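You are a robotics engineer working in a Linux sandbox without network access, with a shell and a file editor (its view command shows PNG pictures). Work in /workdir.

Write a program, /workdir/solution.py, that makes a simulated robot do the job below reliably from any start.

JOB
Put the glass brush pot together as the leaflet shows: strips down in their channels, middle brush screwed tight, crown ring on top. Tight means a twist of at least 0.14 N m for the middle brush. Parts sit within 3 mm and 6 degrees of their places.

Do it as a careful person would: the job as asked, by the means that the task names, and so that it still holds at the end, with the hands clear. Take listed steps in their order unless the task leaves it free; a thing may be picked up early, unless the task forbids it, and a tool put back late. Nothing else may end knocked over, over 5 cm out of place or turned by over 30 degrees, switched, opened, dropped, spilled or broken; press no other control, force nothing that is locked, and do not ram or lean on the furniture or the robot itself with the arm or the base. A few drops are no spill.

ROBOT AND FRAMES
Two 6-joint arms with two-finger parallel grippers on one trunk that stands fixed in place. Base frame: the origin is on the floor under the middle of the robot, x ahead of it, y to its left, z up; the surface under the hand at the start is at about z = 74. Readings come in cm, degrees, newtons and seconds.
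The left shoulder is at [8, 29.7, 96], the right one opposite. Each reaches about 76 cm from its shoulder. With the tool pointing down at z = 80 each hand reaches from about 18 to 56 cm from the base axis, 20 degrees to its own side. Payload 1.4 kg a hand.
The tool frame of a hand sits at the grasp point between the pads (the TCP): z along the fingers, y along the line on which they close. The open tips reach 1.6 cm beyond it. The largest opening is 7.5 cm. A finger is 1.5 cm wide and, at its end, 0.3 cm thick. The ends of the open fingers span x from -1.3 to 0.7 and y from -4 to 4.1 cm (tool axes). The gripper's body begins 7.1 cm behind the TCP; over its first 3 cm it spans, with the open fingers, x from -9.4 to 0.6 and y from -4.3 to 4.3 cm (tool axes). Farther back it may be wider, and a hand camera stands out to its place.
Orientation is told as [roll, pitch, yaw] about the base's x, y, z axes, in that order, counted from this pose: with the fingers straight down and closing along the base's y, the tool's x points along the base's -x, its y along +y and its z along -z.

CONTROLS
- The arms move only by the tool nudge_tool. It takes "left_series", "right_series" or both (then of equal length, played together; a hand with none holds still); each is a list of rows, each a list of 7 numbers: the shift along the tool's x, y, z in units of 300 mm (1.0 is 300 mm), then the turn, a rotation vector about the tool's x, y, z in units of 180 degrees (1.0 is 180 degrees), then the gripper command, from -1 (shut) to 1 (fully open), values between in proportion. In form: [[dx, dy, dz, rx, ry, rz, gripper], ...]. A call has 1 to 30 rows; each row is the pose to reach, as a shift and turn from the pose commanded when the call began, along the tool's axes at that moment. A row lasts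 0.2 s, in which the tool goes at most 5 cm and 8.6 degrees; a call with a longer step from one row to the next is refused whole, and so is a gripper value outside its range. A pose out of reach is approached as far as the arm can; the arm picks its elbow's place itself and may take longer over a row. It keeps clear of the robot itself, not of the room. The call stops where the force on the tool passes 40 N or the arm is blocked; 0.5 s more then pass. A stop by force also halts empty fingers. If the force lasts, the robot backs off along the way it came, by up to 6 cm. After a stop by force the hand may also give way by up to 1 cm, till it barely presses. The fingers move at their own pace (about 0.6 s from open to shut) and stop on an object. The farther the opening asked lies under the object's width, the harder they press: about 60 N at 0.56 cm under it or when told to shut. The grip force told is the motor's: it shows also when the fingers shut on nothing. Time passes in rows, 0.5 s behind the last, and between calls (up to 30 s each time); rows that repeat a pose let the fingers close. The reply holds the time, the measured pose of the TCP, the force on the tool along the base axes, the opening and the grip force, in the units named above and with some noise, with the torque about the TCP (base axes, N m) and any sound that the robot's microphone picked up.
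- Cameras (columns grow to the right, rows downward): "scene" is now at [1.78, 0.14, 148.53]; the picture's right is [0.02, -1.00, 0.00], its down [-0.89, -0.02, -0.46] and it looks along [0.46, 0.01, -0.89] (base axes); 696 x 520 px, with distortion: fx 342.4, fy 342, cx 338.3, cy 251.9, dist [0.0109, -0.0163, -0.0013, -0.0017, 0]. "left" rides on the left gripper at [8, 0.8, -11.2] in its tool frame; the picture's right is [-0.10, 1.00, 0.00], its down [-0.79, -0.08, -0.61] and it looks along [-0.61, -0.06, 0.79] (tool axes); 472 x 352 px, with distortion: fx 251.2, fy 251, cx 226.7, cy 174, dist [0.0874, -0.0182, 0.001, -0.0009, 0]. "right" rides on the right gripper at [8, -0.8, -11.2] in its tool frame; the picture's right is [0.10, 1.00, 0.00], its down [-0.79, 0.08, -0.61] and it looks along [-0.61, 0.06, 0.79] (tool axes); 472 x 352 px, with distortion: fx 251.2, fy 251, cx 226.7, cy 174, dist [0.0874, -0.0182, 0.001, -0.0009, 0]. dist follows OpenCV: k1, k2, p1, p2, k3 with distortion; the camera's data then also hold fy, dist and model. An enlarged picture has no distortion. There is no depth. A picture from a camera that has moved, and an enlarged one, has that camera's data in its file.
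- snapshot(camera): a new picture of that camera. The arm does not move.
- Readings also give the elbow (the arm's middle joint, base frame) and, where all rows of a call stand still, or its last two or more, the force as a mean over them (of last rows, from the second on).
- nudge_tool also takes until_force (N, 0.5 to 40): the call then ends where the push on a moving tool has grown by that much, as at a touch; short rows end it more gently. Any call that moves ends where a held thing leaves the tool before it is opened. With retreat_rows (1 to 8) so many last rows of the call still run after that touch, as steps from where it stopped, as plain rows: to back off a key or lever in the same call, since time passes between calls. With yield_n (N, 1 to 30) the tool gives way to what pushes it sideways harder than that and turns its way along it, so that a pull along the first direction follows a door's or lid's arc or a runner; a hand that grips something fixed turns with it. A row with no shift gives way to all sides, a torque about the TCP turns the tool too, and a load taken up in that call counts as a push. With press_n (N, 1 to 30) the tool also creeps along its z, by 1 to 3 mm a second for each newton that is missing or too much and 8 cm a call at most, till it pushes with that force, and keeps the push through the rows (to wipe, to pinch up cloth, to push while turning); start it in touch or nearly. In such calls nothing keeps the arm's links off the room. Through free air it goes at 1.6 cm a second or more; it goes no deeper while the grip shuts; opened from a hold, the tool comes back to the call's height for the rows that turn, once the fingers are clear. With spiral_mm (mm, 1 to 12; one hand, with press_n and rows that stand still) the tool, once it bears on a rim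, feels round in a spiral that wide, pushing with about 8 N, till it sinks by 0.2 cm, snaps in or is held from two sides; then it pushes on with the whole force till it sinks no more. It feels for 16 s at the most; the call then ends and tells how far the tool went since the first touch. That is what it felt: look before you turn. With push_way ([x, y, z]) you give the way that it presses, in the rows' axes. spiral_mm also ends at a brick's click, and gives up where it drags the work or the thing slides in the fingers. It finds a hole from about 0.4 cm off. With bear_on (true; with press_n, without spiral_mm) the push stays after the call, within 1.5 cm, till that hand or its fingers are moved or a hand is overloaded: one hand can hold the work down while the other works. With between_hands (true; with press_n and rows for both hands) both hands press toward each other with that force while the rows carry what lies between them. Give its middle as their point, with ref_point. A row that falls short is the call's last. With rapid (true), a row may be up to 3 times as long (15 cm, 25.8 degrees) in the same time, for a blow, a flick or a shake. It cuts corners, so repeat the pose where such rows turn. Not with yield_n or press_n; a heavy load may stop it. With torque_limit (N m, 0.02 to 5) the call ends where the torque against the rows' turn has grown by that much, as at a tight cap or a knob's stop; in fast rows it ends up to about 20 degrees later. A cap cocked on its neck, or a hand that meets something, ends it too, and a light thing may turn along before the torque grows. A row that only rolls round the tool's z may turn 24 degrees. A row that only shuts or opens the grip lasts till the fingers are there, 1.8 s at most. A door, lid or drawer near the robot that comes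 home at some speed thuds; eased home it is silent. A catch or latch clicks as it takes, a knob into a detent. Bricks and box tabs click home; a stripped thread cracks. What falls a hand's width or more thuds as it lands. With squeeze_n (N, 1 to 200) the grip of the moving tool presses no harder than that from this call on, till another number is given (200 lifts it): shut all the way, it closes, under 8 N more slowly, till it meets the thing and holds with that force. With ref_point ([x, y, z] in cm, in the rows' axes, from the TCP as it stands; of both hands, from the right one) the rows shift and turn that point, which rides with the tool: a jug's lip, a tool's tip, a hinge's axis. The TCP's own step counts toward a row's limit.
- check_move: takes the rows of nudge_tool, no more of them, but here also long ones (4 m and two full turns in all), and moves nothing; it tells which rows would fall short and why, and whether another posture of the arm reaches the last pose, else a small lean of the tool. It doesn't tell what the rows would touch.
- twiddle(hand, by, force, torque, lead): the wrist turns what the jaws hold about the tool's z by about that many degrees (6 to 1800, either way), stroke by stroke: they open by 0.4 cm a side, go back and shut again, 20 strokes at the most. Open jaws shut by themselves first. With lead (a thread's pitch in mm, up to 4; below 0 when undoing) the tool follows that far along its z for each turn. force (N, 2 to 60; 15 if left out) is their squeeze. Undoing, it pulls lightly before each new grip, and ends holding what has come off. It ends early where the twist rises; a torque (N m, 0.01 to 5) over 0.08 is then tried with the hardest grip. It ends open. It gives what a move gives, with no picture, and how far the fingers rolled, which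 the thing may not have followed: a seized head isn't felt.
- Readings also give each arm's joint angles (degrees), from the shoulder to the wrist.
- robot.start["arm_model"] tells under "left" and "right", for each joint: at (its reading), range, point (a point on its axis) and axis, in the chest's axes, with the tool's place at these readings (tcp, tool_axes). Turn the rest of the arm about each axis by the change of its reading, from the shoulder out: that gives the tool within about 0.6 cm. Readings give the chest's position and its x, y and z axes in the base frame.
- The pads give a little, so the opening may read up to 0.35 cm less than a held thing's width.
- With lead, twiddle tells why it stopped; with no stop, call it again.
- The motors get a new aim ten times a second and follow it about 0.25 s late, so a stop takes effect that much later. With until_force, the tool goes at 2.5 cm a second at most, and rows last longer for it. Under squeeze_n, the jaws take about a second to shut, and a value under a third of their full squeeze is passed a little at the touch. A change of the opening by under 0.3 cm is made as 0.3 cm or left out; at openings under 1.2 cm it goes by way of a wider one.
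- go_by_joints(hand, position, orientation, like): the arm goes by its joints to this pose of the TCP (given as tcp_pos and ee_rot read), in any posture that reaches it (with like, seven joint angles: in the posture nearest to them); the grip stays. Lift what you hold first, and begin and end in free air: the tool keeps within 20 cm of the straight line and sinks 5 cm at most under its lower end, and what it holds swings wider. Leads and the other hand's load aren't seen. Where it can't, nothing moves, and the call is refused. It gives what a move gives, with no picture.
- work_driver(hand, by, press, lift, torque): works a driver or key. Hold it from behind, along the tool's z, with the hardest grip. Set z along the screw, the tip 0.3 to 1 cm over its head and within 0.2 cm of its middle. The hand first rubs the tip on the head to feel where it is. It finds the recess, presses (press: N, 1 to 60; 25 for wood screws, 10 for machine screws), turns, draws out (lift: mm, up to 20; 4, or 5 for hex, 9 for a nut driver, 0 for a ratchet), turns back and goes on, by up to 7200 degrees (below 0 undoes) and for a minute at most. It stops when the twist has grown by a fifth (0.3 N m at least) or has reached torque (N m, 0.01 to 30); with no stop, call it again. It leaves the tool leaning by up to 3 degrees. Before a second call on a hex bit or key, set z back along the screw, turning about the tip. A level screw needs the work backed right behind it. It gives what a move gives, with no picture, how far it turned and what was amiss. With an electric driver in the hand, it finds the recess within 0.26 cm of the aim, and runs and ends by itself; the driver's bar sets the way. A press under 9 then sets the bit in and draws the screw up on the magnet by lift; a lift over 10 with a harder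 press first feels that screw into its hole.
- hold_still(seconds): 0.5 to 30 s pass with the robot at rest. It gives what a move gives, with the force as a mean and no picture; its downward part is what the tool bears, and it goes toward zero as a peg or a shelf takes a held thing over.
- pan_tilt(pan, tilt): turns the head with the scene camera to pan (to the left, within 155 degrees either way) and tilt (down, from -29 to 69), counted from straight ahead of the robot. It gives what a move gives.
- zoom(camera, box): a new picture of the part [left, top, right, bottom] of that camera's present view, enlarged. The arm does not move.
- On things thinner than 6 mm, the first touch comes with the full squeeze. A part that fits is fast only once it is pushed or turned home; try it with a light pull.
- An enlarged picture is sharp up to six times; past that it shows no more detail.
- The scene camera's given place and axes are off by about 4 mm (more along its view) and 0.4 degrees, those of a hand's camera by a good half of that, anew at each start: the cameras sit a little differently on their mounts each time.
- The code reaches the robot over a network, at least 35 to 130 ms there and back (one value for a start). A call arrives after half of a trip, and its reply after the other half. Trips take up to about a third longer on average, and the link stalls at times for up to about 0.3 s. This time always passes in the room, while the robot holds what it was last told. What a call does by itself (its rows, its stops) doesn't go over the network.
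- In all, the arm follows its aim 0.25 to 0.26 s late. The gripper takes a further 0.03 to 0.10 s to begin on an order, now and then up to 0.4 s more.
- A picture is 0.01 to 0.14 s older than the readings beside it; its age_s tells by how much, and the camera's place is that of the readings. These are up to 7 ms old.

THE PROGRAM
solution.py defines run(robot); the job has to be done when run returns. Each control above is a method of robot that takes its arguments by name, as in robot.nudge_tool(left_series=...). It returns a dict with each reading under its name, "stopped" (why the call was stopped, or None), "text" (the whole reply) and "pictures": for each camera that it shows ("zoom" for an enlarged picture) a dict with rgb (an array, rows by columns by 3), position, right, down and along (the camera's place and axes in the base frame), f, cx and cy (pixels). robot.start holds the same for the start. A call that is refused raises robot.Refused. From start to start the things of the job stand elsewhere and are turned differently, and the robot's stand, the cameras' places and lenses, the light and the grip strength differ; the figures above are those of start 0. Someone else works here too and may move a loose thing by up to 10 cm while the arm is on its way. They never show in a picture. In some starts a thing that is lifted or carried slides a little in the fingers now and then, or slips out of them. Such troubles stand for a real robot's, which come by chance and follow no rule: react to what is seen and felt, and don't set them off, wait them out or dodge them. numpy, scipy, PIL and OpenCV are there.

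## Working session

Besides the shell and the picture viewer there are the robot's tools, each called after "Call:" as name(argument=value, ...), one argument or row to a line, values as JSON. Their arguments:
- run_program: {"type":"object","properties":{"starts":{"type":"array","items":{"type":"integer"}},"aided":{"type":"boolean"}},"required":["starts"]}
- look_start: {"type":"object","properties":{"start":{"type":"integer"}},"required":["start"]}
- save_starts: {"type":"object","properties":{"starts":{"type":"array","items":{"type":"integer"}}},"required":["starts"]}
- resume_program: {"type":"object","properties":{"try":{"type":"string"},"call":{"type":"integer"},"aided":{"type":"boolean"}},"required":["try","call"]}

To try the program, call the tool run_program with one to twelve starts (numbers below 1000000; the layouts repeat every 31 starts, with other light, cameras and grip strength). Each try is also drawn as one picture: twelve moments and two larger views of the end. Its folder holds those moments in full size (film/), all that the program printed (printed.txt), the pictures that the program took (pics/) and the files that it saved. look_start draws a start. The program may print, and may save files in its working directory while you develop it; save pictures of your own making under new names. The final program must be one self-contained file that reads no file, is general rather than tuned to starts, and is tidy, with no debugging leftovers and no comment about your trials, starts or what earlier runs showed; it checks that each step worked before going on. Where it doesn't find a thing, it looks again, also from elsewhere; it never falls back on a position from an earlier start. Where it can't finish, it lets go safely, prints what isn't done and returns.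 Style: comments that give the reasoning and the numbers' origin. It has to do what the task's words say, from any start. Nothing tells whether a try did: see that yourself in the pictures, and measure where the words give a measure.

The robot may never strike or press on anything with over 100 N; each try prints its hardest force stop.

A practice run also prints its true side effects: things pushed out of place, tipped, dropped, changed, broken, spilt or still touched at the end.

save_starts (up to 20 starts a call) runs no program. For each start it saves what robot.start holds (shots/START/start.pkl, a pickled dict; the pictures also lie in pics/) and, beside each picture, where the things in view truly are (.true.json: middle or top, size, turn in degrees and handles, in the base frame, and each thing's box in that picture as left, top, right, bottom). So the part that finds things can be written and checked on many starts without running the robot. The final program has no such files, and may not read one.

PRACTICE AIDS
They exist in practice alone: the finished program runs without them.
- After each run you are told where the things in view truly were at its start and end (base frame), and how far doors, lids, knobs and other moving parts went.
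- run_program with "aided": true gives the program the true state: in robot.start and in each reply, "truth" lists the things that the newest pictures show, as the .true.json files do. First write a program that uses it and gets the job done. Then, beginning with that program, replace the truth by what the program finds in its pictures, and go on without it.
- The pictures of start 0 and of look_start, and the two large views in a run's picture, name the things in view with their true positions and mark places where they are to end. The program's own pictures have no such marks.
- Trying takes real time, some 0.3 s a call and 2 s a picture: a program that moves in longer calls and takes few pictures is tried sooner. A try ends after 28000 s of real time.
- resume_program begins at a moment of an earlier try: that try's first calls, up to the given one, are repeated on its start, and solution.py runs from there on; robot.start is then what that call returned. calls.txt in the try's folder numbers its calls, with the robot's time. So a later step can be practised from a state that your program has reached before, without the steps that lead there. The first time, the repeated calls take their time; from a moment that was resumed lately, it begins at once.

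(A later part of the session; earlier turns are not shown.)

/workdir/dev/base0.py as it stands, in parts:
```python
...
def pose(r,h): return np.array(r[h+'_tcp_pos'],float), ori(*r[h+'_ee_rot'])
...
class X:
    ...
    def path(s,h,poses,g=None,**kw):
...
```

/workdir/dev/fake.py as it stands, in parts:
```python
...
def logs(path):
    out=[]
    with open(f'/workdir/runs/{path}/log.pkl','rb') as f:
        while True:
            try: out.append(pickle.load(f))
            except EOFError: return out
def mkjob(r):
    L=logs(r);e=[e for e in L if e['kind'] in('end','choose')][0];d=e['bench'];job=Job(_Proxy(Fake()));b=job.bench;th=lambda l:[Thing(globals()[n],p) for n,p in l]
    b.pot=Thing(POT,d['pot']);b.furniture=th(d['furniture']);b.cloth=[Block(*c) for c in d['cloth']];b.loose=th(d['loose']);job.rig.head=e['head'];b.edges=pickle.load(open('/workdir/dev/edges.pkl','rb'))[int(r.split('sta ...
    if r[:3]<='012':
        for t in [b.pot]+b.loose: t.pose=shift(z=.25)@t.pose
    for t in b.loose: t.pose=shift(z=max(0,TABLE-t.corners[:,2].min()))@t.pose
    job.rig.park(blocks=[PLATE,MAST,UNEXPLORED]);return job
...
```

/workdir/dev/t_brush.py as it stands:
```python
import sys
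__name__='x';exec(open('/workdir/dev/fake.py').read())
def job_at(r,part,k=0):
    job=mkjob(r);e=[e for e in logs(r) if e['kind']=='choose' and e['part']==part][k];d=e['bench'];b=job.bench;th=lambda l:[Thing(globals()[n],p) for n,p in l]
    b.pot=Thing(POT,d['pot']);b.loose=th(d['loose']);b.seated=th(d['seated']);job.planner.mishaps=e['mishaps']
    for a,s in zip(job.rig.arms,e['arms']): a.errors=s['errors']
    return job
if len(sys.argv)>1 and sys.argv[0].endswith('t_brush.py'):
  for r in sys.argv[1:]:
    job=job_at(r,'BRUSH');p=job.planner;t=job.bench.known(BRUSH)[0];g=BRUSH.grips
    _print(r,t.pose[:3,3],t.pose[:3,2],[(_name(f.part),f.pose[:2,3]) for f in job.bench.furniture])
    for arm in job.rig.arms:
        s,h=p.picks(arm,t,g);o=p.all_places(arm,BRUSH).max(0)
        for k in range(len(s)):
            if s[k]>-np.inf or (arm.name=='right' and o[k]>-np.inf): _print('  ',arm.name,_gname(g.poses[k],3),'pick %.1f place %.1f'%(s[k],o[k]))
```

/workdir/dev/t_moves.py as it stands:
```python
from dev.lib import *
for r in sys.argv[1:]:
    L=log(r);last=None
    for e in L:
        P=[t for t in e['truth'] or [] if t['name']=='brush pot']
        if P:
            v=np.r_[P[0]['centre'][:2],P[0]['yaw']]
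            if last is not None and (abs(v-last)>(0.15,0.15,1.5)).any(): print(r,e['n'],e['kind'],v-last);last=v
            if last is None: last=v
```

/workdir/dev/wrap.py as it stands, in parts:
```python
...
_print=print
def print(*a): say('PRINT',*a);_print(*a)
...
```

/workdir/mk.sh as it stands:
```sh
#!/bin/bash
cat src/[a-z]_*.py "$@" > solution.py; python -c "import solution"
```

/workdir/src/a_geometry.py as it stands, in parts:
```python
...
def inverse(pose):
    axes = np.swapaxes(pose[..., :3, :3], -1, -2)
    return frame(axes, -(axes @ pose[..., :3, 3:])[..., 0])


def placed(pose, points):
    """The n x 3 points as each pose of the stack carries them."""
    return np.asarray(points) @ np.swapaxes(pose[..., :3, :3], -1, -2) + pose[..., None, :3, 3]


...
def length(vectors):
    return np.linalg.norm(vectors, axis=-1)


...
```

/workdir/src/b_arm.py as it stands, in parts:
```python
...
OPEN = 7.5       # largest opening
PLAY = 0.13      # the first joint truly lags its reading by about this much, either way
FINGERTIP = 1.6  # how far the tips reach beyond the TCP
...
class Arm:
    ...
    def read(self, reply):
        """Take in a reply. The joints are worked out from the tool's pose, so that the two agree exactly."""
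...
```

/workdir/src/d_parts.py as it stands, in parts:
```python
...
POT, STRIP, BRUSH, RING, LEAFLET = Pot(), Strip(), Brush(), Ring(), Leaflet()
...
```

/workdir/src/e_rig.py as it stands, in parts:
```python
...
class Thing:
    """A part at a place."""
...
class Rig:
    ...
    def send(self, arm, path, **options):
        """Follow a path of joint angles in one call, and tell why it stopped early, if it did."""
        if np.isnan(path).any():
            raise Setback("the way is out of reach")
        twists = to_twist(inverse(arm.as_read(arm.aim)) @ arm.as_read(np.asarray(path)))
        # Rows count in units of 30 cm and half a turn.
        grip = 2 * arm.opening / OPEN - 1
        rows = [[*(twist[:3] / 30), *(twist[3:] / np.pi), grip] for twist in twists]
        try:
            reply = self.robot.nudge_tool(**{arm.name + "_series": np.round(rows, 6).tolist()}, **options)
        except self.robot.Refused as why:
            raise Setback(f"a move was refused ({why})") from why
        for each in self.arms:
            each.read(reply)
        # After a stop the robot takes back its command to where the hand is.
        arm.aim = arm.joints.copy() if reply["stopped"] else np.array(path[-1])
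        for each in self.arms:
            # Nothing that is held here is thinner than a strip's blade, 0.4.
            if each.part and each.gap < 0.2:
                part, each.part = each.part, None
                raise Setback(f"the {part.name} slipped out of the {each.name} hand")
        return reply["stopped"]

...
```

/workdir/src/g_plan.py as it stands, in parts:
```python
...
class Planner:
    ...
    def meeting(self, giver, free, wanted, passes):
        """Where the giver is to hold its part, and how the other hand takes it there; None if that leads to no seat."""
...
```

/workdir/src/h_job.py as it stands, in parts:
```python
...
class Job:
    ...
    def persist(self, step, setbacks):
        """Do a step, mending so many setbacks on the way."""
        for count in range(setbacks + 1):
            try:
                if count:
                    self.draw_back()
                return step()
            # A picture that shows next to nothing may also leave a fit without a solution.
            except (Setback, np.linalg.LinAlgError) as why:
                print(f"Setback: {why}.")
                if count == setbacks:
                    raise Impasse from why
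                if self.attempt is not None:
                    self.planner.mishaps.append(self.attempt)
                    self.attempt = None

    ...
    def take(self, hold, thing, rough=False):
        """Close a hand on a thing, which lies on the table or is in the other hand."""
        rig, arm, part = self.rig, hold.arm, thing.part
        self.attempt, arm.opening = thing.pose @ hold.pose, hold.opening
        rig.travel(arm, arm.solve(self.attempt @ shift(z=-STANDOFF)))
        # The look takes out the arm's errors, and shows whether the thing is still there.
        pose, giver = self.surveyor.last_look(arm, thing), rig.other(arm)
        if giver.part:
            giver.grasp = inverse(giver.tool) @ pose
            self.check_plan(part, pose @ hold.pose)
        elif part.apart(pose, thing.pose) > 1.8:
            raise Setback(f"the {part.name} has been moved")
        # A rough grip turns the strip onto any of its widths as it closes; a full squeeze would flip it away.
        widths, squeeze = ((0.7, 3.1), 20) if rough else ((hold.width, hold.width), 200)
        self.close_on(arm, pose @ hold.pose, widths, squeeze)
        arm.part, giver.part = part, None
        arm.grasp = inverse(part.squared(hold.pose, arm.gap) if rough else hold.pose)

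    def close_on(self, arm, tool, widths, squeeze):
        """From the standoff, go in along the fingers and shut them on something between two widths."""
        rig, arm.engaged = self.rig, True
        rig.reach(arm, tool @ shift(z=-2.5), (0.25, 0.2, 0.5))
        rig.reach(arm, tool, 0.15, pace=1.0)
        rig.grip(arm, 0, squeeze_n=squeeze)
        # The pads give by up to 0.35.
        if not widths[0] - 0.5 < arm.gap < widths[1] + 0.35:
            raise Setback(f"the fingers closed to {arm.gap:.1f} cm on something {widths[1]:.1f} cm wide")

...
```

```bash
cd /workdir && cat > dev/t_meet.py <<'EOF'
import sys,glob,os
ARGS0=sys.argv[1:];sys.argv=['x']
exec(open('/workdir/dev/t_lay.py').read())
for d in sorted(sum([glob.glob('/workdir/runs/'+a) for a in ARGS0],[])):
    r=os.path.basename(d)
    for e in logs(r):
        if e['kind']!='take' or not any(a['part'] for a in e['arms']): continue
        job=mkjob(r);b=job.bench;dd=e['bench'];th=lambda l:[Thing(globals()[n],p) for n,p in l]
        b.pot=Thing(POT,dd['pot']);b.loose=th(dd['loose']);b.seated=th(dd['seated'])
        for a,s in zip(job.rig.arms,e['arms']):
            a.errors=s['errors'];a.joints=s['joints'];a.gap=s['gap'];a.opening=s['opening'];a.grasp=s['grasp'];a.part=s['part'] and STRIP
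        free=[i for i,s in enumerate(b.pot.pose@STRIP.seats) if not any(t.part is STRIP and length(t.pose[:3,3]-s[:3,3])<1 for t in b.seated)]
        g=job.holder;m=job.planner.meeting(g,free,None,3)
        nm=lambda p:'z%.1f lean%.0f'%(placed(p,[(0,0,.9)])[0,2],np.degrees(np.arccos(-p[2,2])))
        _print(r,e['n'],'giver w%.1f'%g.gap,nm(inverse(g.grasp)),'| was',nm(e['hold']),'| now',m and ('w%.1f '%m[1].width+nm(m[1].pose)),flush=True)
EOF
./py dev/t_meet.py 023_start106 023_start94 022_start75 023_start95 020_start50 023_start107 2>&1 | tail -50
```

```text
020_start50 197 giver w2.3 z8.9 lean120 | was z12.2 lean45 | now w2.4 z12.2 lean30
020_start50 252 giver w2.3 z6.1 lean75 | was z12.2 lean60 | now w1.3 z12.2 lean30
020_start50 307 giver w2.9 z6.1 lean90 | was z12.2 lean60 | now w1.3 z12.2 lean60
020_start50 372 giver w2.9 z8.9 lean105 | was z12.2 lean15 | now w2.4 z3.1 lean105
022_start75 137 giver w2.3 z6.1 lean120 | was z12.2 lean45 | now w1.3 z12.2 lean60
022_start75 187 giver w2.9 z3.1 lean90 | was z12.2 lean60 | now w1.3 z12.2 lean30
022_start75 250 giver w2.9 z2.7 lean135 | was z12.2 lean60 | now w2.4 z12.2 lean30
022_start75 306 giver w1.2 z12.4 lean75 | was z2.9 lean120 | now w2.4 z3.1 lean105
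022_start75 318 giver w2.3 z2.9 lean120 | was z12.2 lean60 | now w1.3 z12.2 lean60
022_start75 369 giver w2.3 z12.0 lean120 | was z12.2 lean30 | now w2.4 z2.9 lean120
022_start75 391 giver w2.3 z12.1 lean119 | was z12.2 lean30 | now w2.4 z3.1 lean135
022_start75 408 giver w2.3 z12.1 lean119 | was z12.2 lean30 | now w2.4 z2.9 lean120
023_start106 136 giver w2.3 z6.1 lean120 | was z12.2 lean60 | now w1.3 z12.2 lean30
023_start106 195 giver w2.9 z3.1 lean105 | was z12.2 lean30 | now w1.3 z12.2 lean60
023_start106 277 giver w2.9 z3.1 lean90 | was z12.2 lean45 | now w2.4 z12.2 lean30
023_start106 328 giver w1.2 z12.4 lean75 | was z3.1 lean105 | now w2.4 z2.9 lean105
023_start106 340 giver w2.3 z3.1 lean105 | was z12.2 lean60 | now w1.3 z12.2 lean60
023_start106 399 giver w2.3 z12.0 lean120 | was z12.2 lean30 | now w2.4 z2.9 lean120
023_start106 420 giver w2.3 z12.2 lean120 | was z12.2 lean30 | now w2.4 z2.9 lean120
023_start106 441 giver w2.3 z12.1 lean120 | was z12.2 lean30 | now w2.4 z2.9 lean120
023_start106 482 giver w2.3 z5.9 lean90 | was z12.2 lean30 | now w2.4 z12.2 lean30
023_start107 277 giver w2.3 z8.9 lean120 | was z12.2 lean45 | now w1.3 z12.2 lean45
023_start107 327 giver w2.3 z5.7 lean135 | was z12.2 lean60 | now w2.4 z12.2 lean60
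023_start107 379 giver w2.9 z3.1 lean90 | was z12.2 lean60 | now w1.3 z12.2 lean60
023_start94 165 giver w2.9 z2.7 lean120 | was z12.2 lean60 | now w2.4 z12.2 lean60
023_start94 244 giver w0.3 z0.2 lean135 | was z12.2 lean75 | now w1.3 z12.2 lean75
023_start94 300 giver w1.2 z12.2 lean90 | was z3.1 lean105 | now w2.4 z3.1 lean105
023_start94 312 giver w2.3 z3.1 lean105 | was z12.2 lean90 | now w2.4 z12.2 lean90
023_start94 374 giver w1.3 z12.4 lean75 | was z3.1 lean120 | now w2.4 z3.1 lean120
023_start94 385 giver w1.2 z12.9 lean116 | was z12.5 lean30 | now w3.1 z3.1 lean75
023_start94 408 giver w1.2 z12.8 lean116 | was z12.2 lean15 | now w3.1 z3.1 lean75
023_start94 455 giver w2.9 z5.9 lean90 | was z12.2 lean120 | now w1.3 z12.2 lean120
023_start94 465 giver w1.2 z12.2 lean120 | was z3.1 lean75 | now w2.4 z3.1 lean75
023_start94 479 giver w2.3 z3.1 lean75 | was z12.2 lean45 | now w1.3 z12.2 lean45
023_start95 132 giver w2.3 z9.1 lean75 | was z12.2 lean45 | now w1.3 z12.2 lean45
023_start95 185 giver w2.3 z2.9 lean135 | was z12.2 lean45 | now w2.4 z12.2 lean30
023_start95 295 giver w2.9 z8.7 lean120 | was z12.2 lean45 | now w1.3 z12.2 lean45
023_start95 349 giver w1.2 z12.2 lean120 | was z3.1 lean75 | now w2.4 z3.1 lean75
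023_start95 362 giver w2.3 z3.1 lean75 | was z12.2 lean75 | now w1.3 z12.2 lean75
023_start95 415 giver w0.3 z0.1 lean90 | was z12.2 lean60 | now w1.3 z12.2 lean60
```

```bash
cd /workdir && grep -n -B7 -A3 "Setback" runs/023_start111/trace.txt | cut -c1-200; sed -n 189,200p runs/023_start94/trace.txt | cut -c1-200; sed -n 92,112p runs/023_start95/trace.txt | cut -c1-200; grep -n -B9 -A9 "Setback" runs/023_start67/trace.txt | cut -c1-200;  sed -n 300,312p runs/023_start66/trace.txt | cut -c1-200
```

```text
83-[171 t218 r521 c50]   reach left 1 calls, off [ 0.13 -0.15  0.01] 0.43 F [-1.3 -0.3  1.2] misses []
84-[172 t220 r523 c50]   reach left 1 calls, off [-0.03 -0.07  0.09] 0.35 F [-1.9  0.2  2.9] misses []
85-[173 t221 r525 c50]   gap 1.21
86-[174 t223 r528 c51] VARIANT laid down strip w1.2 z12.2 lean75
87-[174 t223 r528 c51] LAY DOWN
88-[174 t223 r529 c51]   resting places 0 87
89-[175 t229 r542 c54]    ! nudge_tool stopped in row 8 (left hand): the held thing left the tool; the commanded pose is now the measured one 
90:[175 t229 r542 c54] PRINT Setback: the strip slipped out of the left hand.
91-[180 t236 r554 c54]   pot now [ 0.01 -0.01 -0.  ] [ 0. -0.  0.] share 0.92 tried 336.00
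92-[181 t236 r558 c56] SEATS strip [0, 2, 4, 5] 0.00/0/0.00 1.00/33/-0.02 0.00/0/0.00 1.00/32/0.02 0.00/0/0.00 0.06/3/2.25
93-[186 t243 r573 c60] located STRIP [45.76 14.72 75.78] z [ 0.34 -0.94  0.08] x [ 0.94  0.33 -0.12] share 0.97 like 29.90
94-[186 t243 r574 c60] TAKE  left STRIP [45.68 14.68 76.04] w3.1 z8.9 lean120 open 5.50 q [-15.  45.   6. -64. -32. -47.]
95-[188 t248 r581 c60]   recog STRIP [-0.16  0.06 -0.04] [-0.2 -0.5 -0.9] share 0.89 [59.] like 16.45 sd [0.08 0.32 0.23]
96-[189 t250 r583 c60]   reach left 1 calls, off [0.06 0.05 0.06] 0.52 F [-0.1  0.6  1.3] misses []
97-[191 t252 r587 c60]   reach left 2 calls, off [-0.04  0.02 -0.11] 0.39 F [-1.   0.9 -1.3] misses [0.29]
98-[192 t254 r589 c60]   gap 2.93
99-[193 t256 r593 c60]    ! nudge_tool stopped in row 6 (left hand): the held thing left the tool; the commanded pose is now the measured one 
100:[193 t256 r593 c60] PRINT Setback: the strip slipped out of the left hand.
101-[198 t262 r603 c61]   pot now [ 0.01 -0.01 -0.  ] [ 0. -0.  0.] share 0.92 tried 336.00
102-[199 t262 r606 c62] SEATS strip [0, 2, 4, 5] 0.00/0/0.00 0.97/32/-0.02 0.00/0/0.00 1.00/32/0.02 0.00/0/0.00 0.06/3/2.25
103-[204 t270 r620 c66] located STRIP [38.37 10.23 74.99] z [ 0.36 -0.93 -0.  ] x [-0.93 -0.36 -0.09] share 0.98 like 19.59
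--
156-[302 t408 r936 c89] TAKE ROUGH roll 30 left STRIP [67.84 27.39 75.28] w1.0 z0.4 lean90 open 2.41 q [  9.  69. -35. -66.  -7.  83.]
157-[304 t413 r942 c90]   recog STRIP [-0.08 -0.59 -0.51] [-1.5 -1.1 -0.1] share 1.00 [42.] like 6.49 sd [0.21 0.32 0.16]
158-[305 t414 r944 c90]   reach left 1 calls, off [0.01 0.03 0.15] 0.59 F [-4.6 -0.5  1.5] misses []
159-[311 t420 r952 c90]   reach left 6 calls, off [-0.04 -0.02 -0.07] 0.24 F [ 3.2  0.  -0.6] misses [0.26, 0.2, 0.32, 0.31, 0.23]
160-[312 t422 r955 c90]   gap 0.20
161-[316 t431 r973 c91] TAKE  right STRIP [39.58 -9.02 92.04] w2.4 z12.2 lean45 open 4.80 q [  -3.   21.   36.  -57.   60. -102.]
162-[319 t433 r981 c91]   recog STRIP [-0.11 -0.17  0.48] [9.6 3.8 0.4] share 0.97 [ 99. 116.] like 25.56 sd [0.08 0.02 0.02]
163:[319 t433 r981 c91] PRINT Setback: the strip has slid in the fingers.
164-[323 t442 r1000 c92]   pot now [ 0.01 -0.   -0.  ] [0. 0. 0.] share 0.85 tried 284.00
165-[324 t442 r1004 c93] SEATS strip [2, 5] 1.00/31/-0.09 0.97/32/-0.03 0.00/0/0.00 1.00/32/0.02 1.00/31/-0.14 0.06/3/2.25
166-[325 t447 r1013 c94] TAKE  right STRIP [40.91 23.43 85.88] w2.4 z12.2 lean45 open 4.80 q [  59.   38.   24. -128.   12.  104.]
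[357 t484 r1146 c99]   released at 0.70
[360 t489 r1154 c99]   pot now [-0.01 -0.    0.  ] [-0.  0.  0.] share 0.78 tried 281.00
[361 t489 r1159 c101] SEATS strip [4] 1.00/30/-0.09 1.00/34/-0.04 0.86/30/0.04 0.94/30/0.04 0.00/0/0.00 0.85/28/-0.11
[364 t494 r1167 c102] TAKE ROUGH roll 142 left STRIP [58.72 -2.01 75.88] w2.4 z12.4 lean75 open 4.75 q [-27.  63. -22. -75. -10. -96.]
[367 t500 r1175 c103]   recog STRIP [-0.11 -0.17  0.12] [0.2 0.1 0.1] share 0.90 [77.] like 12.81 sd [0.05 0.07 0.13]
[368 t502 r1177 c103]   reach left 1 calls, off [ 0.1  -0.04 -0.27] 0.32 F [-3.4  2.   0.6] misses []
[369 t503 r1178 c103]   reach left 1 calls, off [0.05 0.14 0.12] 0.46 F [-2.9  1.   1.1] misses []
[370 t506 r1182 c103]   gap 1.31
[374 t514 r1199 c103] TAKE  right STRIP [45.76  8.25 86.84] w2.4 z3.1 lean120 open 4.80 q [  32.   33.   19. -111.   14.  -62.]
[378 t518 r1211 c104]   recog STRIP [-0.23  8.27  2.1 ] [40.5 -0.6 -0.4] share 0.85 [61. 49.] like 9.27 sd [0.18 0.06 0.05]
[378 t518 r1211 c104] PRINT Setback: the strip has slid in the fingers.
[383 t528 r1230 c105]   pot now [-0.01 -0.    0.  ] [-0.  0.  0.] share 0.77 tried 282.00
[191 t235 r591 c45]   gap 1.20
[196 t243 r608 c46] VARIANT laid down strip w1.2 z12.2 lean45
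[196 t243 r608 c46] LAY DOWN
[196 t243 r608 c46]   resting places 0 0
[196 t243 r609 c46]   resting places 30 27
[205 t268 r662 c52]   pot now [-0.01 -0.01 -0.  ] [-0.   0.   0.1] share 0.91 tried 340.00
[206 t268 r666 c53] SEATS strip [0, 3, 4, 5] 0.00/0/0.00 0.97/36/0.01 0.93/28/-0.02 0.00/0/0.00 0.00/0/0.00 0.00/0/0.00
[211 t274 r681 c56] located STRIP None
[213 t279 r692 c60] located STRIP None
[218 t289 r713 c63] located STRIP None
[220 t293 r722 c65] located STRIP None
[226 t303 r743 c68] located STRIP [ 41.76 -22.7   74.95] z [-0.15  0.99  0.01] x [-0.99 -0.15 -0.05] share 0.86 like 20.37
[226 t303 r743 c69] TAKE  right STRIP [ 41.5  -22.61  75.2 ] w1.3 z12.2 lean60 open 2.10 q [ 38.  55.  -4. -39. -27.  62.]
[230 t312 r755 c70]   recog STRIP [ 0.06  0.3  -0.25] [ 1.8 -0.1  0.4] share 0.81 [72.] like 8.95 sd [0.03 0.35 0.02]
[231 t314 r757 c70]   reach right 1 calls, off [0.1  0.33 0.08] 0.65 F [0.3 0.5 1. ] misses []
[232 t315 r759 c70]   reach right 1 calls, off [-0.11  0.08 -0.02] 0.50 F [-5.4 -3.1  3. ] misses []
[233 t316 r760 c70]   gap 1.23
[234 t318 r763 c70] LINE UP right [ 55.57 -26.09  75.8 ] q [ -3.  13.  14. -82.  30.  25.]
[234 t318 r791 c95] PRINT Setback: no free way for the right arm.
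[238 t351 r853 c96]   pot now [-0.01 -0.   -0.  ] [-0.  0.  0.] share 0.82 tried 334.00
[239 t351 r856 c98] SEATS strip [0, 3, 4, 5] 0.00/0/0.00 0.97/36/0.00 1.00/30/-0.01 0.00/0/0.00 0.00/0/0.00 0.00/0/0.00
90-[188 t247 r599 c58] LAY DOWN
91-[188 t247 r599 c58]   resting places 0 82
92-[196 t268 r636 c64]   pot now [-0.01  0.    0.  ] [-0. -0.  0.] share 0.94 tried 335.00
93-[197 t268 r641 c66] SEATS strip [0, 2, 4, 5] 0.00/0/0.00 1.00/37/-0.15 0.00/0/0.00 0.94/29/-0.00 0.00/0/0.00 0.00/0/0.00
94-[202 t275 r659 c69] located STRIP [ 41.74 -17.54  74.98] z [ 0.65 -0.76  0.  ] x [-0.76 -0.64 -0.09] share 0.99 like 17.15
95-[203 t279 r663 c70] TAKE  right STRIP [ 41.75 -17.38  75.13] w1.3 z12.2 lean75 open 3.70 q [  1.  56. -12. -37.  16. -53.]
96-[205 t282 r668 c70]   recog STRIP [0.29 0.41 0.1 ] [3.4 0.5 0.9] share 0.91 [82.] like 9.76 sd [0.03 0.28 0.03]
97-[206 t283 r670 c70]   reach right 1 calls, off [ 0.08 -0.06 -0.37] 0.45 F [ 2.8  0.  -0.5] misses []
98-[207 t285 r672 c70]   reach right 1 calls, off [-0.03  0.03  0.16] 0.44 F [ 7.7 -1.4 -1.9] misses []
99:[208 t286 r673 c70] PRINT Setback: the fingers closed to 0.0 cm on something 1.3 cm wide.
100-[212 t291 r683 c70]   pot now [-0.01  0.    0.  ] [-0. -0.  0.] share 0.94 tried 335.00
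101-[213 t291 r688 c72] SEATS strip [0, 2, 4, 5] 0.00/0/0.00 1.00/37/-0.15 0.00/0/0.00 0.97/30/0.00 0.00/0/0.00 0.00/0/0.00
102-[218 t298 r705 c74] located STRIP [ 34.67 -12.75  74.94] z [ 0.65 -0.76  0.  ] x [-0.76 -0.64 -0.09] share 0.95 like 17.05
103-[219 t301 r710 c75] TAKE  right STRIP [ 34.76 -12.64  75.19] w1.3 z12.2 lean75 open 3.70 q [  8.  43.  12. -51.  17. -60.]
104-[221 t304 r715 c75]   recog STRIP [0.26 0.22 0.  ] [0.1 0.2 2.1] share 0.87 [79.] like 10.27 sd [0.02 0.23 0.05]
105-[223 t306 r719 c75]   reach right 2 calls, off [0.08 0.02 0.03] 0.30 F [ 0.7 -0.2  0.7] misses [0.46]
106-[224 t308 r721 c75]   reach right 1 calls, off [ 0.08 -0.12  0.09] 0.29 F [ 2.8 -1.   0.9] misses []
107-[225 t309 r722 c75]   gap 1.20
108-[226 t310 r726 c75] LINE UP right [38.84  3.27 75.8 ] q [  37.    1.   42. -117.   22.    2.]
[587 t877 r2015 c152]   pot now [-0. -0. -0.] [ 0.  0. -0.] share 0.84 tried 244.00
[588 t877 r2018 c153] SEATS crown ring [0] 0.18/43/0.90
[592 t881 r2029 c155] located RING [ 37.01 -28.95  75.86] z [-0.    0.01  1.  ] x [ 0.99 -0.17  0.01] share 0.84 like 133.37
[592 t881 r2031 c157] TAKE  right RING [ 37.03 -29.12  75.9 ] w2.9 z-0.9 lean20 open 5.30 q [  4.  38.  12. -46. -19. -94.]
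[594 t887 r2039 c157]   recog RING [ 0.01 -0.04  0.09] [-0.6  0.3 -0. ] share 0.94 [173.] like 57.89 sd [0.01 0.02 0.02]
[595 t889 r2041 c157]   reach right 1 calls, off [0.16 0.16 0.13] 0.40 F [-1.3 -0.3  0.6] misses []
[596 t890 r2043 c157]   reach right 1 calls, off [ 0.03 -0.01 -0.09] 0.43 F [-4.4  0.1  2.6] misses []
[597 t892 r2046 c157]   gap 2.80
[598 t893 r2050 c157] LINE UP right [40.01 -0.66 89.25] q [ 38.  25.  -3. -20.  22.  89.]
[601 t903 r2077 c159]   pot now [-0.   -0.01 -0.  ] [-0.  -0.  -0.1] share 0.71 tried 112.00
[603 t912 r2106 c165]   POT NOT SEEN left
[605 t912 r2111 c166]   recog RING [-0.04 -0.06  0.19] [3.7 0.9 0.2] share 0.67 [114. 119.] like 48.69 sd [0.01 0.01 0.02]
[605 t912 r2111 c166]   held off seat [0.05 0.14 2.34] [4.  1.  0.3] vs truth [-0.01 -0.03  0.04]
```

```bash
cd /workdir && cat > dev/t_thin.py <<'EOF'
from dev.lib import *
import os
for d in sorted(glob.glob('/workdir/runs/02*_start*')+glob.glob('/workdir/runs/01[89]_start*')):
    name=os.path.basename(d)
    if not os.path.exists(d+'/log.pkl'): continue
    g=[(e['n'],round(e['gap'],2),'H' if e['held'] else '-') for e in log(name) if e['kind']=='send' and e['opening']==0 and e['gap']<0.6]
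    if g: print(name,' '.join('%d:%.2f%s'%x for x in g))
EOF
./py dev/t_thin.py; grep -h "slipped\|closed to" runs/02*/trace.txt runs/01[89]*/trace.txt | cut -d']' -f2 | sort | uniq -c
```

```text
018_start1 386:0.00- 387:0.00- 388:0.00- 389:0.00- 390:0.00- 391:0.00- 392:0.00- 393:0.00-
018_start11 163:0.00- 319:0.31- 321:0.31H 322:0.27H 323:0.27H
018_start18 197:0.28- 199:0.32H 200:0.32H 201:0.32H 202:0.32H 308:0.28- 310:0.28H 311:0.28H 356:0.00- 357:0.00- 358:0.00- 359:0.00- 360:0.00- 361:0.00- 364:0.00- 365:0.00- 372:0.32- 374:0.32H 375:0.32H 376:0.32H
018_start2 350:0.35- 352:0.34H 353:0.34H 354:0.34H 355:0.34H
018_start5 280:0.34- 282:0.34H 283:0.34H 284:0.34H
018_start9 276:0.34- 278:0.34H 279:0.34H 280:0.34H 326:0.27- 328:0.27H 329:0.27H 330:0.27H
019_start18 219:0.32- 221:0.32H 222:0.32H 223:0.32H 224:0.32H 283:0.32H 284:0.32H 285:0.32H 296:0.32H 299:0.32H 352:0.00- 353:0.00- 354:0.00- 355:0.00- 356:0.00- 357:0.00- 360:0.00- 368:0.32- 370:0.32H 371:0.32H 372:0.32H
019_start31 316:0.32- 318:0.32H 319:0.32H 320:0.32H
019_start47 322:0.20- 324:0.20H 325:0.20H 326:0.20H 380:0.30- 382:0.30H 383:0.30H
021_start32 220:0.32- 222:0.32H 223:0.29H 229:0.29H 232:0.29H 233:0.29H 239:0.29H 242:0.29H 243:0.29H 248:0.29H 361:0.00- 362:0.00- 363:0.00- 364:0.00- 365:0.00- 366:0.00- 367:0.00- 368:0.00- 369:0.00- 370:0.00- 371:0.00- 376:0.00-
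021_start36 323:0.34- 325:0.34H 326:0.34H 327:0.34H
021_start40 467:0.28-
021_start44 393:0.00-
021_start49 212:0.32- 214:0.32H 215:0.32H 216:0.32H 217:0.32H 266:0.31- 268:0.29H 269:0.31H 312:0.00- 313:0.00- 314:0.00- 315:0.00- 316:0.00- 317:0.00- 320:0.00- 327:0.29- 329:0.31H 330:0.31H 331:0.31H
022_start62 324:0.30- 326:0.30H 327:0.30H 328:0.30H
022_start63 210:0.29- 212:0.33H 213:0.33H 214:0.33H
022_start64 404:0.34- 406:0.34H 407:0.34H 408:0.34H
022_start75 382:0.00- 400:0.00-
022_start78 300:0.29- 302:0.29H 303:0.29H 304:0.29H 347:0.23- 349:0.23H 350:0.23H 351:0.20H
022_start80 239:0.34- 241:0.34H 242:0.34H 243:0.29H 244:0.29H 293:0.31- 295:0.29H 296:0.29H 297:0.29H 378:0.00- 379:0.00- 380:0.00- 381:0.00- 382:0.00- 383:0.00- 384:0.00- 387:0.00- 393:0.29- 395:0.29H 396:0.29H 397:0.29H
023_start106 411:0.00- 433:0.00- 453:0.00-
023_start109 277:0.32- 279:0.32H 280:0.32H 281:0.32H 333:0.28- 335:0.32H 336:0.32H
023_start111 250:0.23- 252:0.23H 253:0.23H 254:0.23H 255:0.23H 256:0.23H 312:0.20- 314:0.21H 315:0.21H 316:0.21H 322:0.21H 325:0.21H 374:0.03- 375:0.03- 376:0.03- 377:0.02- 378:0.03- 379:0.03- 382:0.03- 391:0.31- 393:0.31H 394:0.31H
023_start66 583:0.00-
023_start67 208:0.00- 365:0.34- 367:0.34H 368:0.34H 369:0.34H
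023_start71 294:0.32- 296:0.32H 297:0.32H 298:0.32H 299:0.32H 412:0.30- 414:0.30H 415:0.30H 416:0.30H
023_start94 240:0.32- 242:0.32H 243:0.32H 244:0.32H 399:0.39-
023_start95 411:0.33- 413:0.33H 414:0.33H 415:0.33H
      2  PRINT Setback: the crown ring slipped out of the right hand.
      6  PRINT Setback: the fingers closed to 0.0 cm on something 1.3 cm wide.
      1  PRINT Setback: the fingers closed to 0.0 cm on something 2.4 cm wide.
      1  PRINT Setback: the fingers closed to 0.0 cm on something 2.9 cm wide.
      1  PRINT Setback: the fingers closed to 0.0 cm on something 3.1 cm wide.
      1  PRINT Setback: the fingers closed to 0.4 cm on something 2.4 cm wide.
      1  PRINT Setback: the fingers closed to 1.2 cm on something 2.4 cm wide.
      1  PRINT Setback: the middle brush slipped out of the left hand.
      3  PRINT Setback: the middle brush slipped out of the right hand.
      8  PRINT Setback: the strip slipped out of the left hand.
```

```bash
cd /workdir && cat > /tmp/e.py <<'EOF'
from dev.ed import *
sub('b','''PLAY = 0.13 ''','''EMPTY = 0.12     # a gap under this holds nothing: the thinnest thing, a blade's tip, is 0.18 thick
PLAY = 0.13 ''')
sub('e','''            # Nothing that is held here is thinner than a strip's blade, 0.4.
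            if each.part and each.gap < 0.2:''','''            if each.part and each.gap < EMPTY:''')
sub('h','''((0.7, 3.1), 20) if rough''','''((0.2, 3.1), 20) if rough''')
sub('h','''if not widths[0] - 0.5 < arm.gap''','''if not max(widths[0] - 0.5, EMPTY) < arm.gap''')
EOF
./py /tmp/e.py; grep -n "EMPTY" src/*.py; cat src/c_vision.py
```

```text
src/b_arm.py:13:EMPTY = 0.12     # a gap under this holds nothing: the thinnest thing, a blade's tip, is 0.18 thick
src/e_rig.py:118:            if each.part and each.gap < EMPTY:
src/h_job.py:99:        if not max(widths[0] - 0.5, EMPTY) < arm.gap < widths[1] + 0.35:

# ---------------------------------------------------------------- pictures and model fitting

def camera_pose(data):
    axes = Rotation.from_matrix(np.array([data["right"], data["down"], data["along"]]).T).as_matrix()
    return frame(axes, data["position"])


def white_balance(rgb):
    """Factors that take out a camera's colour cast: most of the room is grey."""
    pixels = np.reshape(rgb, (-1, 3)).astype(float)
    grey = pixels.mean(1, keepdims=True)
    plain = (np.ptp(pixels, axis=1) < 0.25 * grey[:, 0]) & (grey[:, 0] > 50) & (grey[:, 0] < 235)
    return np.median(grey[plain] / pixels[plain], 0) if plain.sum() > 100 else np.ones(3)


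class Picture:
    """An enlarged (hence undistorted) picture, with the camera's best known pose."""

    def __init__(self, data, pose, balance, blockers):
        self.rgb = cv2.GaussianBlur(np.float32(data["rgb"] * balance), (0, 0), 0.7)
        self.focal, self.centre = data["f"], np.array([data["cx"], data["cy"]])
        self.size = np.array(self.rgb.shape[1::-1])
        self.pose = pose
        self.blockers = blockers  # balls of the robot that may stand in the view
        self.lowest = 0.0         # what lies lower counts as hidden
        self.joints = self.play = None  # of the arm that carries the camera
        self.maps = {}

    @property
    def eye(self):
        return self.pose[:3, 3]

    def project(self, points):
        local = (points - self.eye) @ self.pose[:3, :3]
        return local[..., :2] / np.maximum(local[..., 2:], 1e-3) * self.focal + self.centre

    def rays(self, pixels):
        flat = (np.asarray(pixels, float) - self.centre) / self.focal
        return np.concatenate([flat, np.ones_like(flat[..., :1])], -1) @ self.pose[:3, :3].T

    def at_height(self, pixels, z):
        """Where the pixels' sight lines come down to that height."""
        rays = self.rays(pixels)
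        return self.eye + rays * (z - self.eye[2]) / np.minimum(rays[..., 2:], -1e-3)

    def scale(self, point):
        """Pixels per cm at that point."""
        return self.focal / max((point - self.eye) @ self.pose[:3, 2], 3.0)

    def shows(self, points):
        pixels = self.project(points)
        inside = ((pixels > 3) & (pixels < self.size - 4)).all(-1)
        return inside & (points[:, Z] > self.lowest) & ~blocked(self.eye, points, self.blockers)

    def hidden(self):
        """The pixels that the robot covers."""
        mask = np.zeros(self.rgb.shape[:2], np.uint8)
        for ball in self.blockers:
            if (ball[:3] - self.eye) @ self.pose[:3, 2] > ball[3] + 1.5:
                centre = np.clip(self.project(ball[:3]), -1e4, 1e4).astype(int)
                cv2.circle(mask, tuple(centre.tolist()), int(ball[3] * self.scale(ball[:3])), 1, -1)
        return mask > 0

    def map(self, colour):
        if colour not in self.maps:
            self.maps[colour] = colour(self.rgb).astype(np.float32)
        return self.maps[colour]


def blocked(eye, points, balls):
    """Which points do the balls hide from the eye? Those of the camera's own housing don't count."""
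    reach = length(points - eye)[:, None]
    middles = balls[:, :3] - eye
    along = (points - eye) / reach @ middles.T
    aside = (middles ** 2).sum(1) - along ** 2
    return ((aside < balls[:, 3] ** 2) & (along > balls[:, 3] + 1.5) & (along < reach)).any(1)


def sample(image, pixels):
    pixels = pixels.astype(np.float32)
    return cv2.remap(image, pixels[..., 0], pixels[..., 1], cv2.INTER_LINEAR, borderMode=cv2.BORDER_REPLICATE)


def ramp(values, low, high):
    return np.clip((values - low) / (high - low), 0, 1)


# Colour maps, 0 to 1. They are ratios, so shade and exposure matter little; the lower ends lie
# above what the brown trays and the grey table reach under a colour cast.

def redness(rgb):
    red, green = rgb[..., 0], np.maximum(rgb[..., 1], rgb[..., 2])
    glossy = ramp(red - green, 42, 75) * (rgb[..., 1] < 1.25 * rgb[..., 2])
    return np.maximum(ramp((red - green) / (red + green + 20), 0.17, 0.40), glossy)


def tealness(rgb):
    green = np.minimum(rgb[..., 1], rgb[..., 2] * 1.15)
    return ramp((green - rgb[..., 0]) / (green + rgb[..., 0] + 20), 0.08, 0.2) * (rgb[..., 2] < 1.35 * rgb[..., 1])


def brownness(rgb):
    red, green, blue = np.moveaxis(rgb, -1, 0)
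    return ramp((red - blue) / (red + blue + 10), 0.07, 0.13) * (1 - redness(rgb)) * (red > 1.15 * green)


def yellowness(rgb):
    yellow = np.minimum(rgb[..., 0], rgb[..., 1] * 1.25)
    return ramp((yellow - rgb[..., 2]) / (yellow + rgb[..., 2] + 30), 0.2, 0.36)


def blueness(rgb):
    return ramp((rgb[..., 2] - rgb[..., 0]) / (rgb[..., 2] + rgb[..., 0] + 20), 0.12, 0.25) * (
        rgb[..., 2] > 1.2 * rgb[..., 1])


def blackness(rgb):
    return ramp(rgb.max(-1), 75, 35)


def bushiness(rgb):
    """Black, with the gaps between the middle brush's tufts filled: about 10 px in an enlarged picture of it."""
    return cv2.morphologyEx(blackness(rgb), cv2.MORPH_CLOSE, cv2.getStructuringElement(cv2.MORPH_ELLIPSE, (19, 19)))


def brightness(rgb):
    return rgb.min(-1) / 255


def whiteness(rgb):
    return ramp(rgb.min(-1), 140, 190)


def bristliness(rgb):
    """White bristles on a light table differ from it only by their fine light and dark lines."""
    grey = rgb.mean(-1)
    plain = ramp(np.ptp(rgb, axis=-1) / (grey + 20), 0.3, 0.2)
    lines = abs(grey - cv2.GaussianBlur(grey, (0, 0), 1.6)) / (grey + 30) * cv2.erode(plain, np.ones((5, 5)))
    lines = cv2.GaussianBlur(lines, (0, 0), 2.5)
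    grain = np.percentile(lines[plain > 0.9], 25) if (plain > 0.9).any() else 0
    return ramp(lines - 1.5 * grain, 0.002, 0.013) * plain


def lit_teal(rgb):
    """The pot's top faces catch more light than its walls."""
    return tealness(rgb) * rgb[..., 1] / 200


class Solid:
    """A convex body that knows its outline as seen from any side."""

    def __init__(self, corners, spacing=0.25):
        self.corners = np.array(corners, float)
        planes = ConvexHull(self.corners).equations
        self.planes = planes[np.unique(planes.round(4) + 0.0, axis=0, return_index=True)[1]]
        touches = abs(self.corners @ self.planes[:, :3].T + self.planes[:, 3]) < 1e-3
        marks = []
        for i, j in zip(*np.triu_indices(len(self.corners), 1)):
            faces = np.flatnonzero(touches[i] & touches[j])
            if len(faces) == 2:
                edge = self.corners[j] - self.corners[i]
                count = max(1, round(length(edge) / spacing))
                marks += [(self.corners[i] + edge * (k + 0.5) / count, unit(edge), faces) for k in range(count)]
        self.points, self.tangents, self.faces = map(np.array, zip(*marks))

    def outline(self, eye):
        """Points on the outline, and there the direction out of the body, square to the sight line."""
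        facing = self.planes[:, :3] @ eye + self.planes[:, 3] > 0
        on = facing[self.faces[:, 0]] != facing[self.faces[:, 1]]
        points = self.points[on]
        outward = unit(np.cross(self.tangents[on], points - eye))
        outward *= np.sign((outward * (points - self.corners.mean(0))).sum(1))[:, None]
        return points, outward

    def entry(self, eye, points):
        """Where sight lines enter the body (0 at the eye, 1 at the point); infinite if they miss it."""
        rate = (points - eye) @ self.planes[:, :3].T
        when = -(self.planes[:, :3] @ eye + self.planes[:, 3]) / np.where(abs(rate) < 1e-9, 1e-9, rate)
        enter, leave = np.where(rate < 0, when, -np.inf).max(1), np.where(rate >= 0, when, np.inf).min(1)
        return np.where(enter < leave, enter, np.inf)


def joint_outline(eye, solids, screens=()):
    """The outline of several solids of one colour, less what other solids screen."""
    found = []
    for solid in solids:
        points, outward = solid.outline(eye)
        keep = np.ones(len(points), bool)
        for other in solids:
            if other is not solid:
                keep &= np.isinf(other.entry(eye, points + 0.1 * outward))
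        for screen in screens:
            keep &= screen.entry(eye, points - 0.08 * outward) > 1
        found.append((points[keep], outward[keep]))
    return [np.vstack(column) for column in zip(*found)]


def find_edges(picture, colour, pixels, normals, reach):
    """Along each normal, where the colour map drops within reach (px), and whether it does at all."""
    step = max(reach / 12, 0.5)
    offsets = np.arange(-int(reach / step) - 3, int(reach / step) + 4) * step
    spots = pixels[:, None] + offsets[:, None] * normals[:, None]
    profile = sample(picture.map(colour), spots)
    drop = profile[:, :-4] - profile[:, 4:]
    offsets, rows = offsets[2:-2], np.arange(len(pixels))
    window = np.exp(-0.5 * (offsets / reach) ** 2)
    best = (drop * window).argmax(1)
    found = drop[rows, best] > 0.1  # well above the pictures' grain
    if step < 1 and colour is not bushiness:
        # The maps aren't linear in a blurred edge's mix, so the raw colours give the exact place.
        rgb = sample(picture.rgb, spots)
        drop = length(rgb[:, 1:-3] - rgb[:, 3:-1])
        best = np.where(abs(offsets - offsets[best][:, None]) <= 1.5, drop, -1).argmax(1)
    best = np.clip(best, 1, len(offsets) - 2)
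    before, peak, after = (drop[rows, best + k] for k in (-1, 0, 1))
    vertex = np.clip(0.5 * (before - after) / np.minimum(before - 2 * peak + after, -1e-6), -0.5, 0.5)
    return offsets[best] + vertex * step, found


class Fit:
    """A model's pose and its covariance; per picture, where it is seen and how many edge points bear it out."""

    def __init__(self, pose, covariance, seen, tried, met):
        self.pose, self.covariance, self.seen, self.counts = pose, covariance, seen, met
        self.tried, self.count, self.share = tried.sum(), met.sum(), met.sum() / max(tried.sum(), 1)
        self.likeness = 0.0  # of its colours; Evidence fills it in


def match_edges(model, picture, pose, reach):
    """For each colour of the model's outline: its points, the nearest edges, their normals, and how they count."""
    for colour, points, outward in model.outline(placed(inverse(pose), [picture.eye])[0]):
        shown = picture.shows(placed(pose, points))
        if not shown.any():
            continue
        points, outward, world = points[shown], outward[shown] @ pose[:3, :3].T, placed(pose, points[shown])
        pixels = picture.project(world)
        # The outward direction is square to the edge in space, but not quite so in the picture.
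        tangent = np.cross(outward, unit(world - picture.eye))
        normals = unit((picture.project(world + 0.01 * tangent) - pixels)[:, ::-1] * [1, -1])
        normals *= np.sign((normals * (picture.project(world + 0.01 * outward) - pixels)).sum(1))[:, None]
        span = max(reach * picture.scale(world.mean(0)), 2.5)
        offsets, found = find_edges(picture, colour, pixels, normals, span)
        yield points, pixels + normals * offsets[:, None], normals, found, span


def fit(model, pictures, expected, covariance, reach, start=None, slack=0.01):
    """Pull a model onto the edges in the pictures, looking within reach (cm) at first and its grain at last.

    Each camera after the first may stand about slack (cm) off its given place.
    """
    pose = expected if start is None else start
    offsets = np.zeros((len(pictures), 3))
    prior = block_diag(np.linalg.inv(covariance), 1e4 * np.eye(3), np.eye(offsets.size - 3) / slack ** 2)
    for reach in [reach * 0.65 ** k for k in range(12) if reach * 0.65 ** k > model.grain] + [model.grain] * 2:
        matches = [(index, *match) for index, picture in enumerate(pictures)
                   for match in match_edges(model, picture, shift(*offsets[index]) @ pose, reach)]
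        for _ in range(2):
            information, slope = prior.copy(), prior @ np.r_[to_twist(inverse(expected) @ pose), offsets.ravel()]
            tried, met = np.zeros((2, len(pictures)))
            for index, points, targets, normals, found, span in matches:
                picture, seen = pictures[index], shift(*offsets[index]) @ pose
                local = placed(inverse(picture.pose) @ seen, points)
                miss = ((picture.project(placed(seen, points)) - targets) * normals).sum(1)
                pull = np.c_[normals, -(normals * local[:, :2]).sum(1) / local[:, 2]]
                pull = pull * picture.focal / local[:, 2:] @ picture.pose[:3, :3].T
                jacobian = np.c_[pull @ pose[:3, :3], np.cross(points, pull @ pose[:3, :3]),
                                 np.kron(np.eye(len(pictures))[index], pull)]
                # Cauchy weights; neighbours on one edge err alike, so six count as one.
                weight = found / (miss ** 2 + (span / 5) ** 2) / 6
                information += jacobian.T @ (jacobian * weight[:, None])
                slope += jacobian.T @ (weight * miss)
                tried[index] += len(points)
                met[index] += (found & (abs(miss) < 0.45 * span)).sum()
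            step = -np.linalg.solve(information, slope)
            pose, offsets = pose @ from_twist(step[:6]), offsets + step[6:].reshape(-1, 3)
    return Fit(pose, np.linalg.inv(information)[:6, :6], shift(*offsets.T) @ pose, tried, met)


def search(model, pictures, expected, covariance, reach, tries, good):
    """Fit from the expected pose, then from others within its spread, until a share of good is borne out."""
    draws = np.random.default_rng(0).multivariate_normal(np.zeros(6), covariance, tries)
    draws[0] = 0
    best = None
    for draw in draws:
        found = fit(model, pictures, expected, covariance, reach, expected @ from_twist(draw))
        if best is None or found.share * found.count > best.share * best.count:
            best = found
        if best.share >= good and best.count >= 40:
            break
    return best


class Skin:
    """A part's surface in one colour; the screen is a box of the part that may hide some of it."""

    def __init__(self, colour, blocks, spacing, worth=1.0, screen=None):
        self.colour, self.worth, self.screen = colour, worth, screen
        self.points, self.areas = (np.vstack(column).astype(np.float32)
                                   for column in zip(*(block.patches(spacing) for block in blocks)))
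        self.area = length(self.areas).sum()


class Evidence:
    """What some pictures say for and against a part's being somewhere.

    unknown holds, per picture, the pixels that other things cover and that say nothing.
    """

    def __init__(self, part, pictures, unknown):
        self.part, self.pictures, self.unknown = part, pictures, unknown
        self.random = np.random.default_rng(0)
        self.gains = {}

    def gain(self, index, skin, blur):
        """Per pixel, what it is worth if the skin lies there. Blurred, it draws a search from farther off."""
        if (index, skin, blur) not in self.gains:
            picture = self.pictures[index]
            # What can't be seen counts a little against a pose, or parts would be found in hiding.
            gain = np.where(self.unknown[index], -0.15, 2 * picture.map(skin.colour) - 1).astype(np.float32)
            gain[[0, -1]] = gain[:, [0, -1]] = -0.15
            if blur:
                middle = picture.at_height(picture.size / 2, TABLE)
                gain = cv2.GaussianBlur(gain, (0, 0), max(blur * picture.scale(middle), 1)) + 0.3
            self.gains[index, skin, blur] = gain
        return self.gains[index, skin, blur]

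    def likeness_in(self, index, poses, blur=0):
        """For each pose, the square cm that have the colour they should have, less those that haven't."""
        picture, total = self.pictures[index], 0
        eyes = placed(inverse(poses), [picture.eye]).astype(np.float32)
        for skin in self.part.skins:
            sights = eyes - skin.points
            facing = np.maximum(np.einsum("...i,...i", sights, skin.areas), 0) / length(eyes)
            if skin.screen is not None:
                facing *= ~skin.screen.hides(skin.points, sights)
            local = placed((inverse(picture.pose) @ poses).astype(np.float32), skin.points)
            pixels = local[..., :2] / np.maximum(local[..., 2:], 1) * picture.focal + picture.centre
            total = total + skin.worth * (facing * sample(self.gain(index, skin, blur), pixels)).sum(-1)
        return total

    def likeness(self, poses, blur=0):
        return np.mean([self.likeness_in(index, poses, blur) for index in range(len(self.pictures))], 0)

    def climb(self, poses, climbers, vary):
        """The better ones of many poses climb by ever smaller random steps; gives them with the best first."""
        poses = poses[np.argsort(-self.likeness(poses, 0.2))[:climbers]]
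        for step in range(16):
            trials = np.concatenate([poses[:, None], vary(np.repeat(poses[:, None], 13, 1), 0.88 ** step)], 1)
            scores = self.likeness(trials.reshape(-1, 4, 4), 0.2 if step < 7 else 0).reshape(len(poses), -1)
            order = np.argsort(-scores.max(1))
            poses = trials[order, scores.argmax(1)[order]]
        return poses

    def hunt(self, where, floor, seeds=3000, climbers=50):
        """Likely poses of a part that rests on a floor: seeds are thrown on its colour, and climb."""
        part, picture, skin, random = self.part, self.pictures[0], self.part.skins[0], self.random
        rows, columns = np.nonzero((picture.map(skin.colour) > 0.5) & where & ~self.unknown[0])
        if len(rows) < 10:
            return []
        poses = spin(Z, random.uniform(*part.headings, seeds)) @ random.choice(part.rests, seeds)
        poses[:, 2, 3] = floor - placed(poses, part.corners)[..., 2].min(-1)
        anchors = placed(poses, random.choice(skin.points, seeds)[:, None])[:, 0]
        poses[:, :3, 3] += picture.at_height(random.choice(np.c_[columns, rows], seeds), anchors[:, 2:]) - anchors

        def vary(poses, size):
            shape = poses.shape[:2] + (6,)
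            twists = random.normal(size=shape) * (random.random(shape) < 0.5) * part.strides * size
            poses = poses @ shift(*part.middle) @ from_twist(twists) @ shift(*-part.middle)
            # One picture can't tell the depth, so the part is slid along the sight line till it
            # rests on the floor. Two can, and it need only stay above the floor.
            height = placed(poses, part.corners)[..., 2].min(-1) - floor
            drop = height if len(self.pictures) == 1 else np.minimum(height + 0.3, 0)
            sights = placed(poses, [part.middle])[..., 0, :] - picture.eye
            poses[..., :3, 3] -= sights * (drop / sights[..., 2])[..., None]
            return poses

        return list(self.climb(poses, climbers, vary))

    def around(self, expected, covariance):
        """Likely poses of a part whose pose is known within a spread."""
        def vary(poses, size):
            twists = self.random.multivariate_normal(np.zeros(6), covariance, poses.shape[:-2])
            return poses @ from_twist(0.3 * size * twists)

        return list(self.climb(vary(np.tile(expected, (600, 1, 1)), 4), 12, vary))

    def judge(self, poses, covariance, slack, expected=None):
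        """Fit the outline from the best few poses that differ, and take what edges and colours bear out best."""
        part, starts = self.part, []
        for pose in poses:
            if len(starts) < 5 and all(part.apart(pose, start) > 1.0 for start in starts):
                starts.append(pose)
        if expected is None:
            starts += [start @ twin for start in starts[:2] for twin in part.twins]
        fits = [fit(part, self.pictures, start if expected is None else expected, covariance, 0.5, start, slack)
                for start in starts]
        for found in fits:
            found.likeness = np.mean([self.likeness_in(index, seen[None]) for index, seen in enumerate(found.seen)])
        # Five edge points, about a cm of outline, weigh as much as a square cm of colour.
        return max(fits, key=lambda found: found.likeness + 0.2 * found.share * found.count / len(self.pictures))


def shadow(picture, bodies, margin=0):
    """The pixels that convex bodies, each given by its corners, cover."""
    mask = np.zeros(picture.rgb.shape[:2], np.uint8)
    for corners in bodies:
        if ((corners - picture.eye) @ picture.pose[:3, 2]).min() > 3:
            pixels = np.clip(picture.project(corners), -1e4, 1e4)
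            cv2.fillConvexPoly(mask, cv2.convexHull(pixels.round().astype(np.int32)), 1)
    return cv2.dilate(mask, np.ones((2 * margin + 1,) * 2)) > 0
```

```bash
cd /workdir && cat > /tmp/e.py <<'EOF'
from dev.ed import *
sub('h','''            # A picture that shows next to nothing may also leave a fit without a solution.
            except (Setback, np.linalg.LinAlgError) as why:''','''            # A picture that shows next to nothing may also leave a fit without a solution, which is a ValueError.
            except (Setback, ValueError) as why:''')
EOF
./py /tmp/e.py; python -c "
import numpy as np; print(issubclass(np.linalg.LinAlgError,ValueError))"; awk 'length>120' src/*.py; ./py dev/t_moves.py 020 021 022 023 2>&1 | tail; ./mk.sh dev/wrap.py; timeout 500 ./py dev/fake.py 023_start106 2>&1 | tail -5
```

```text
True
Traceback (most recent call last):
  File "/workdir/dev/t_moves.py", line 3, in <module>
    L=log(r);last=None
  File "/workdir/dev/lib.py", line 19, in log
    with open(f'/workdir/runs/{path}/log.pkl','rb') as f:
         ~~~~^^^^^^^^^^^^^^^^^^^^^^^^^^^^^^^^^^^^^^
FileNotFoundError: [Errno 2] No such file or directory: '/workdir/runs/020/log.pkl'
[378 t490 c54] RESULT 023_start106 8
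```

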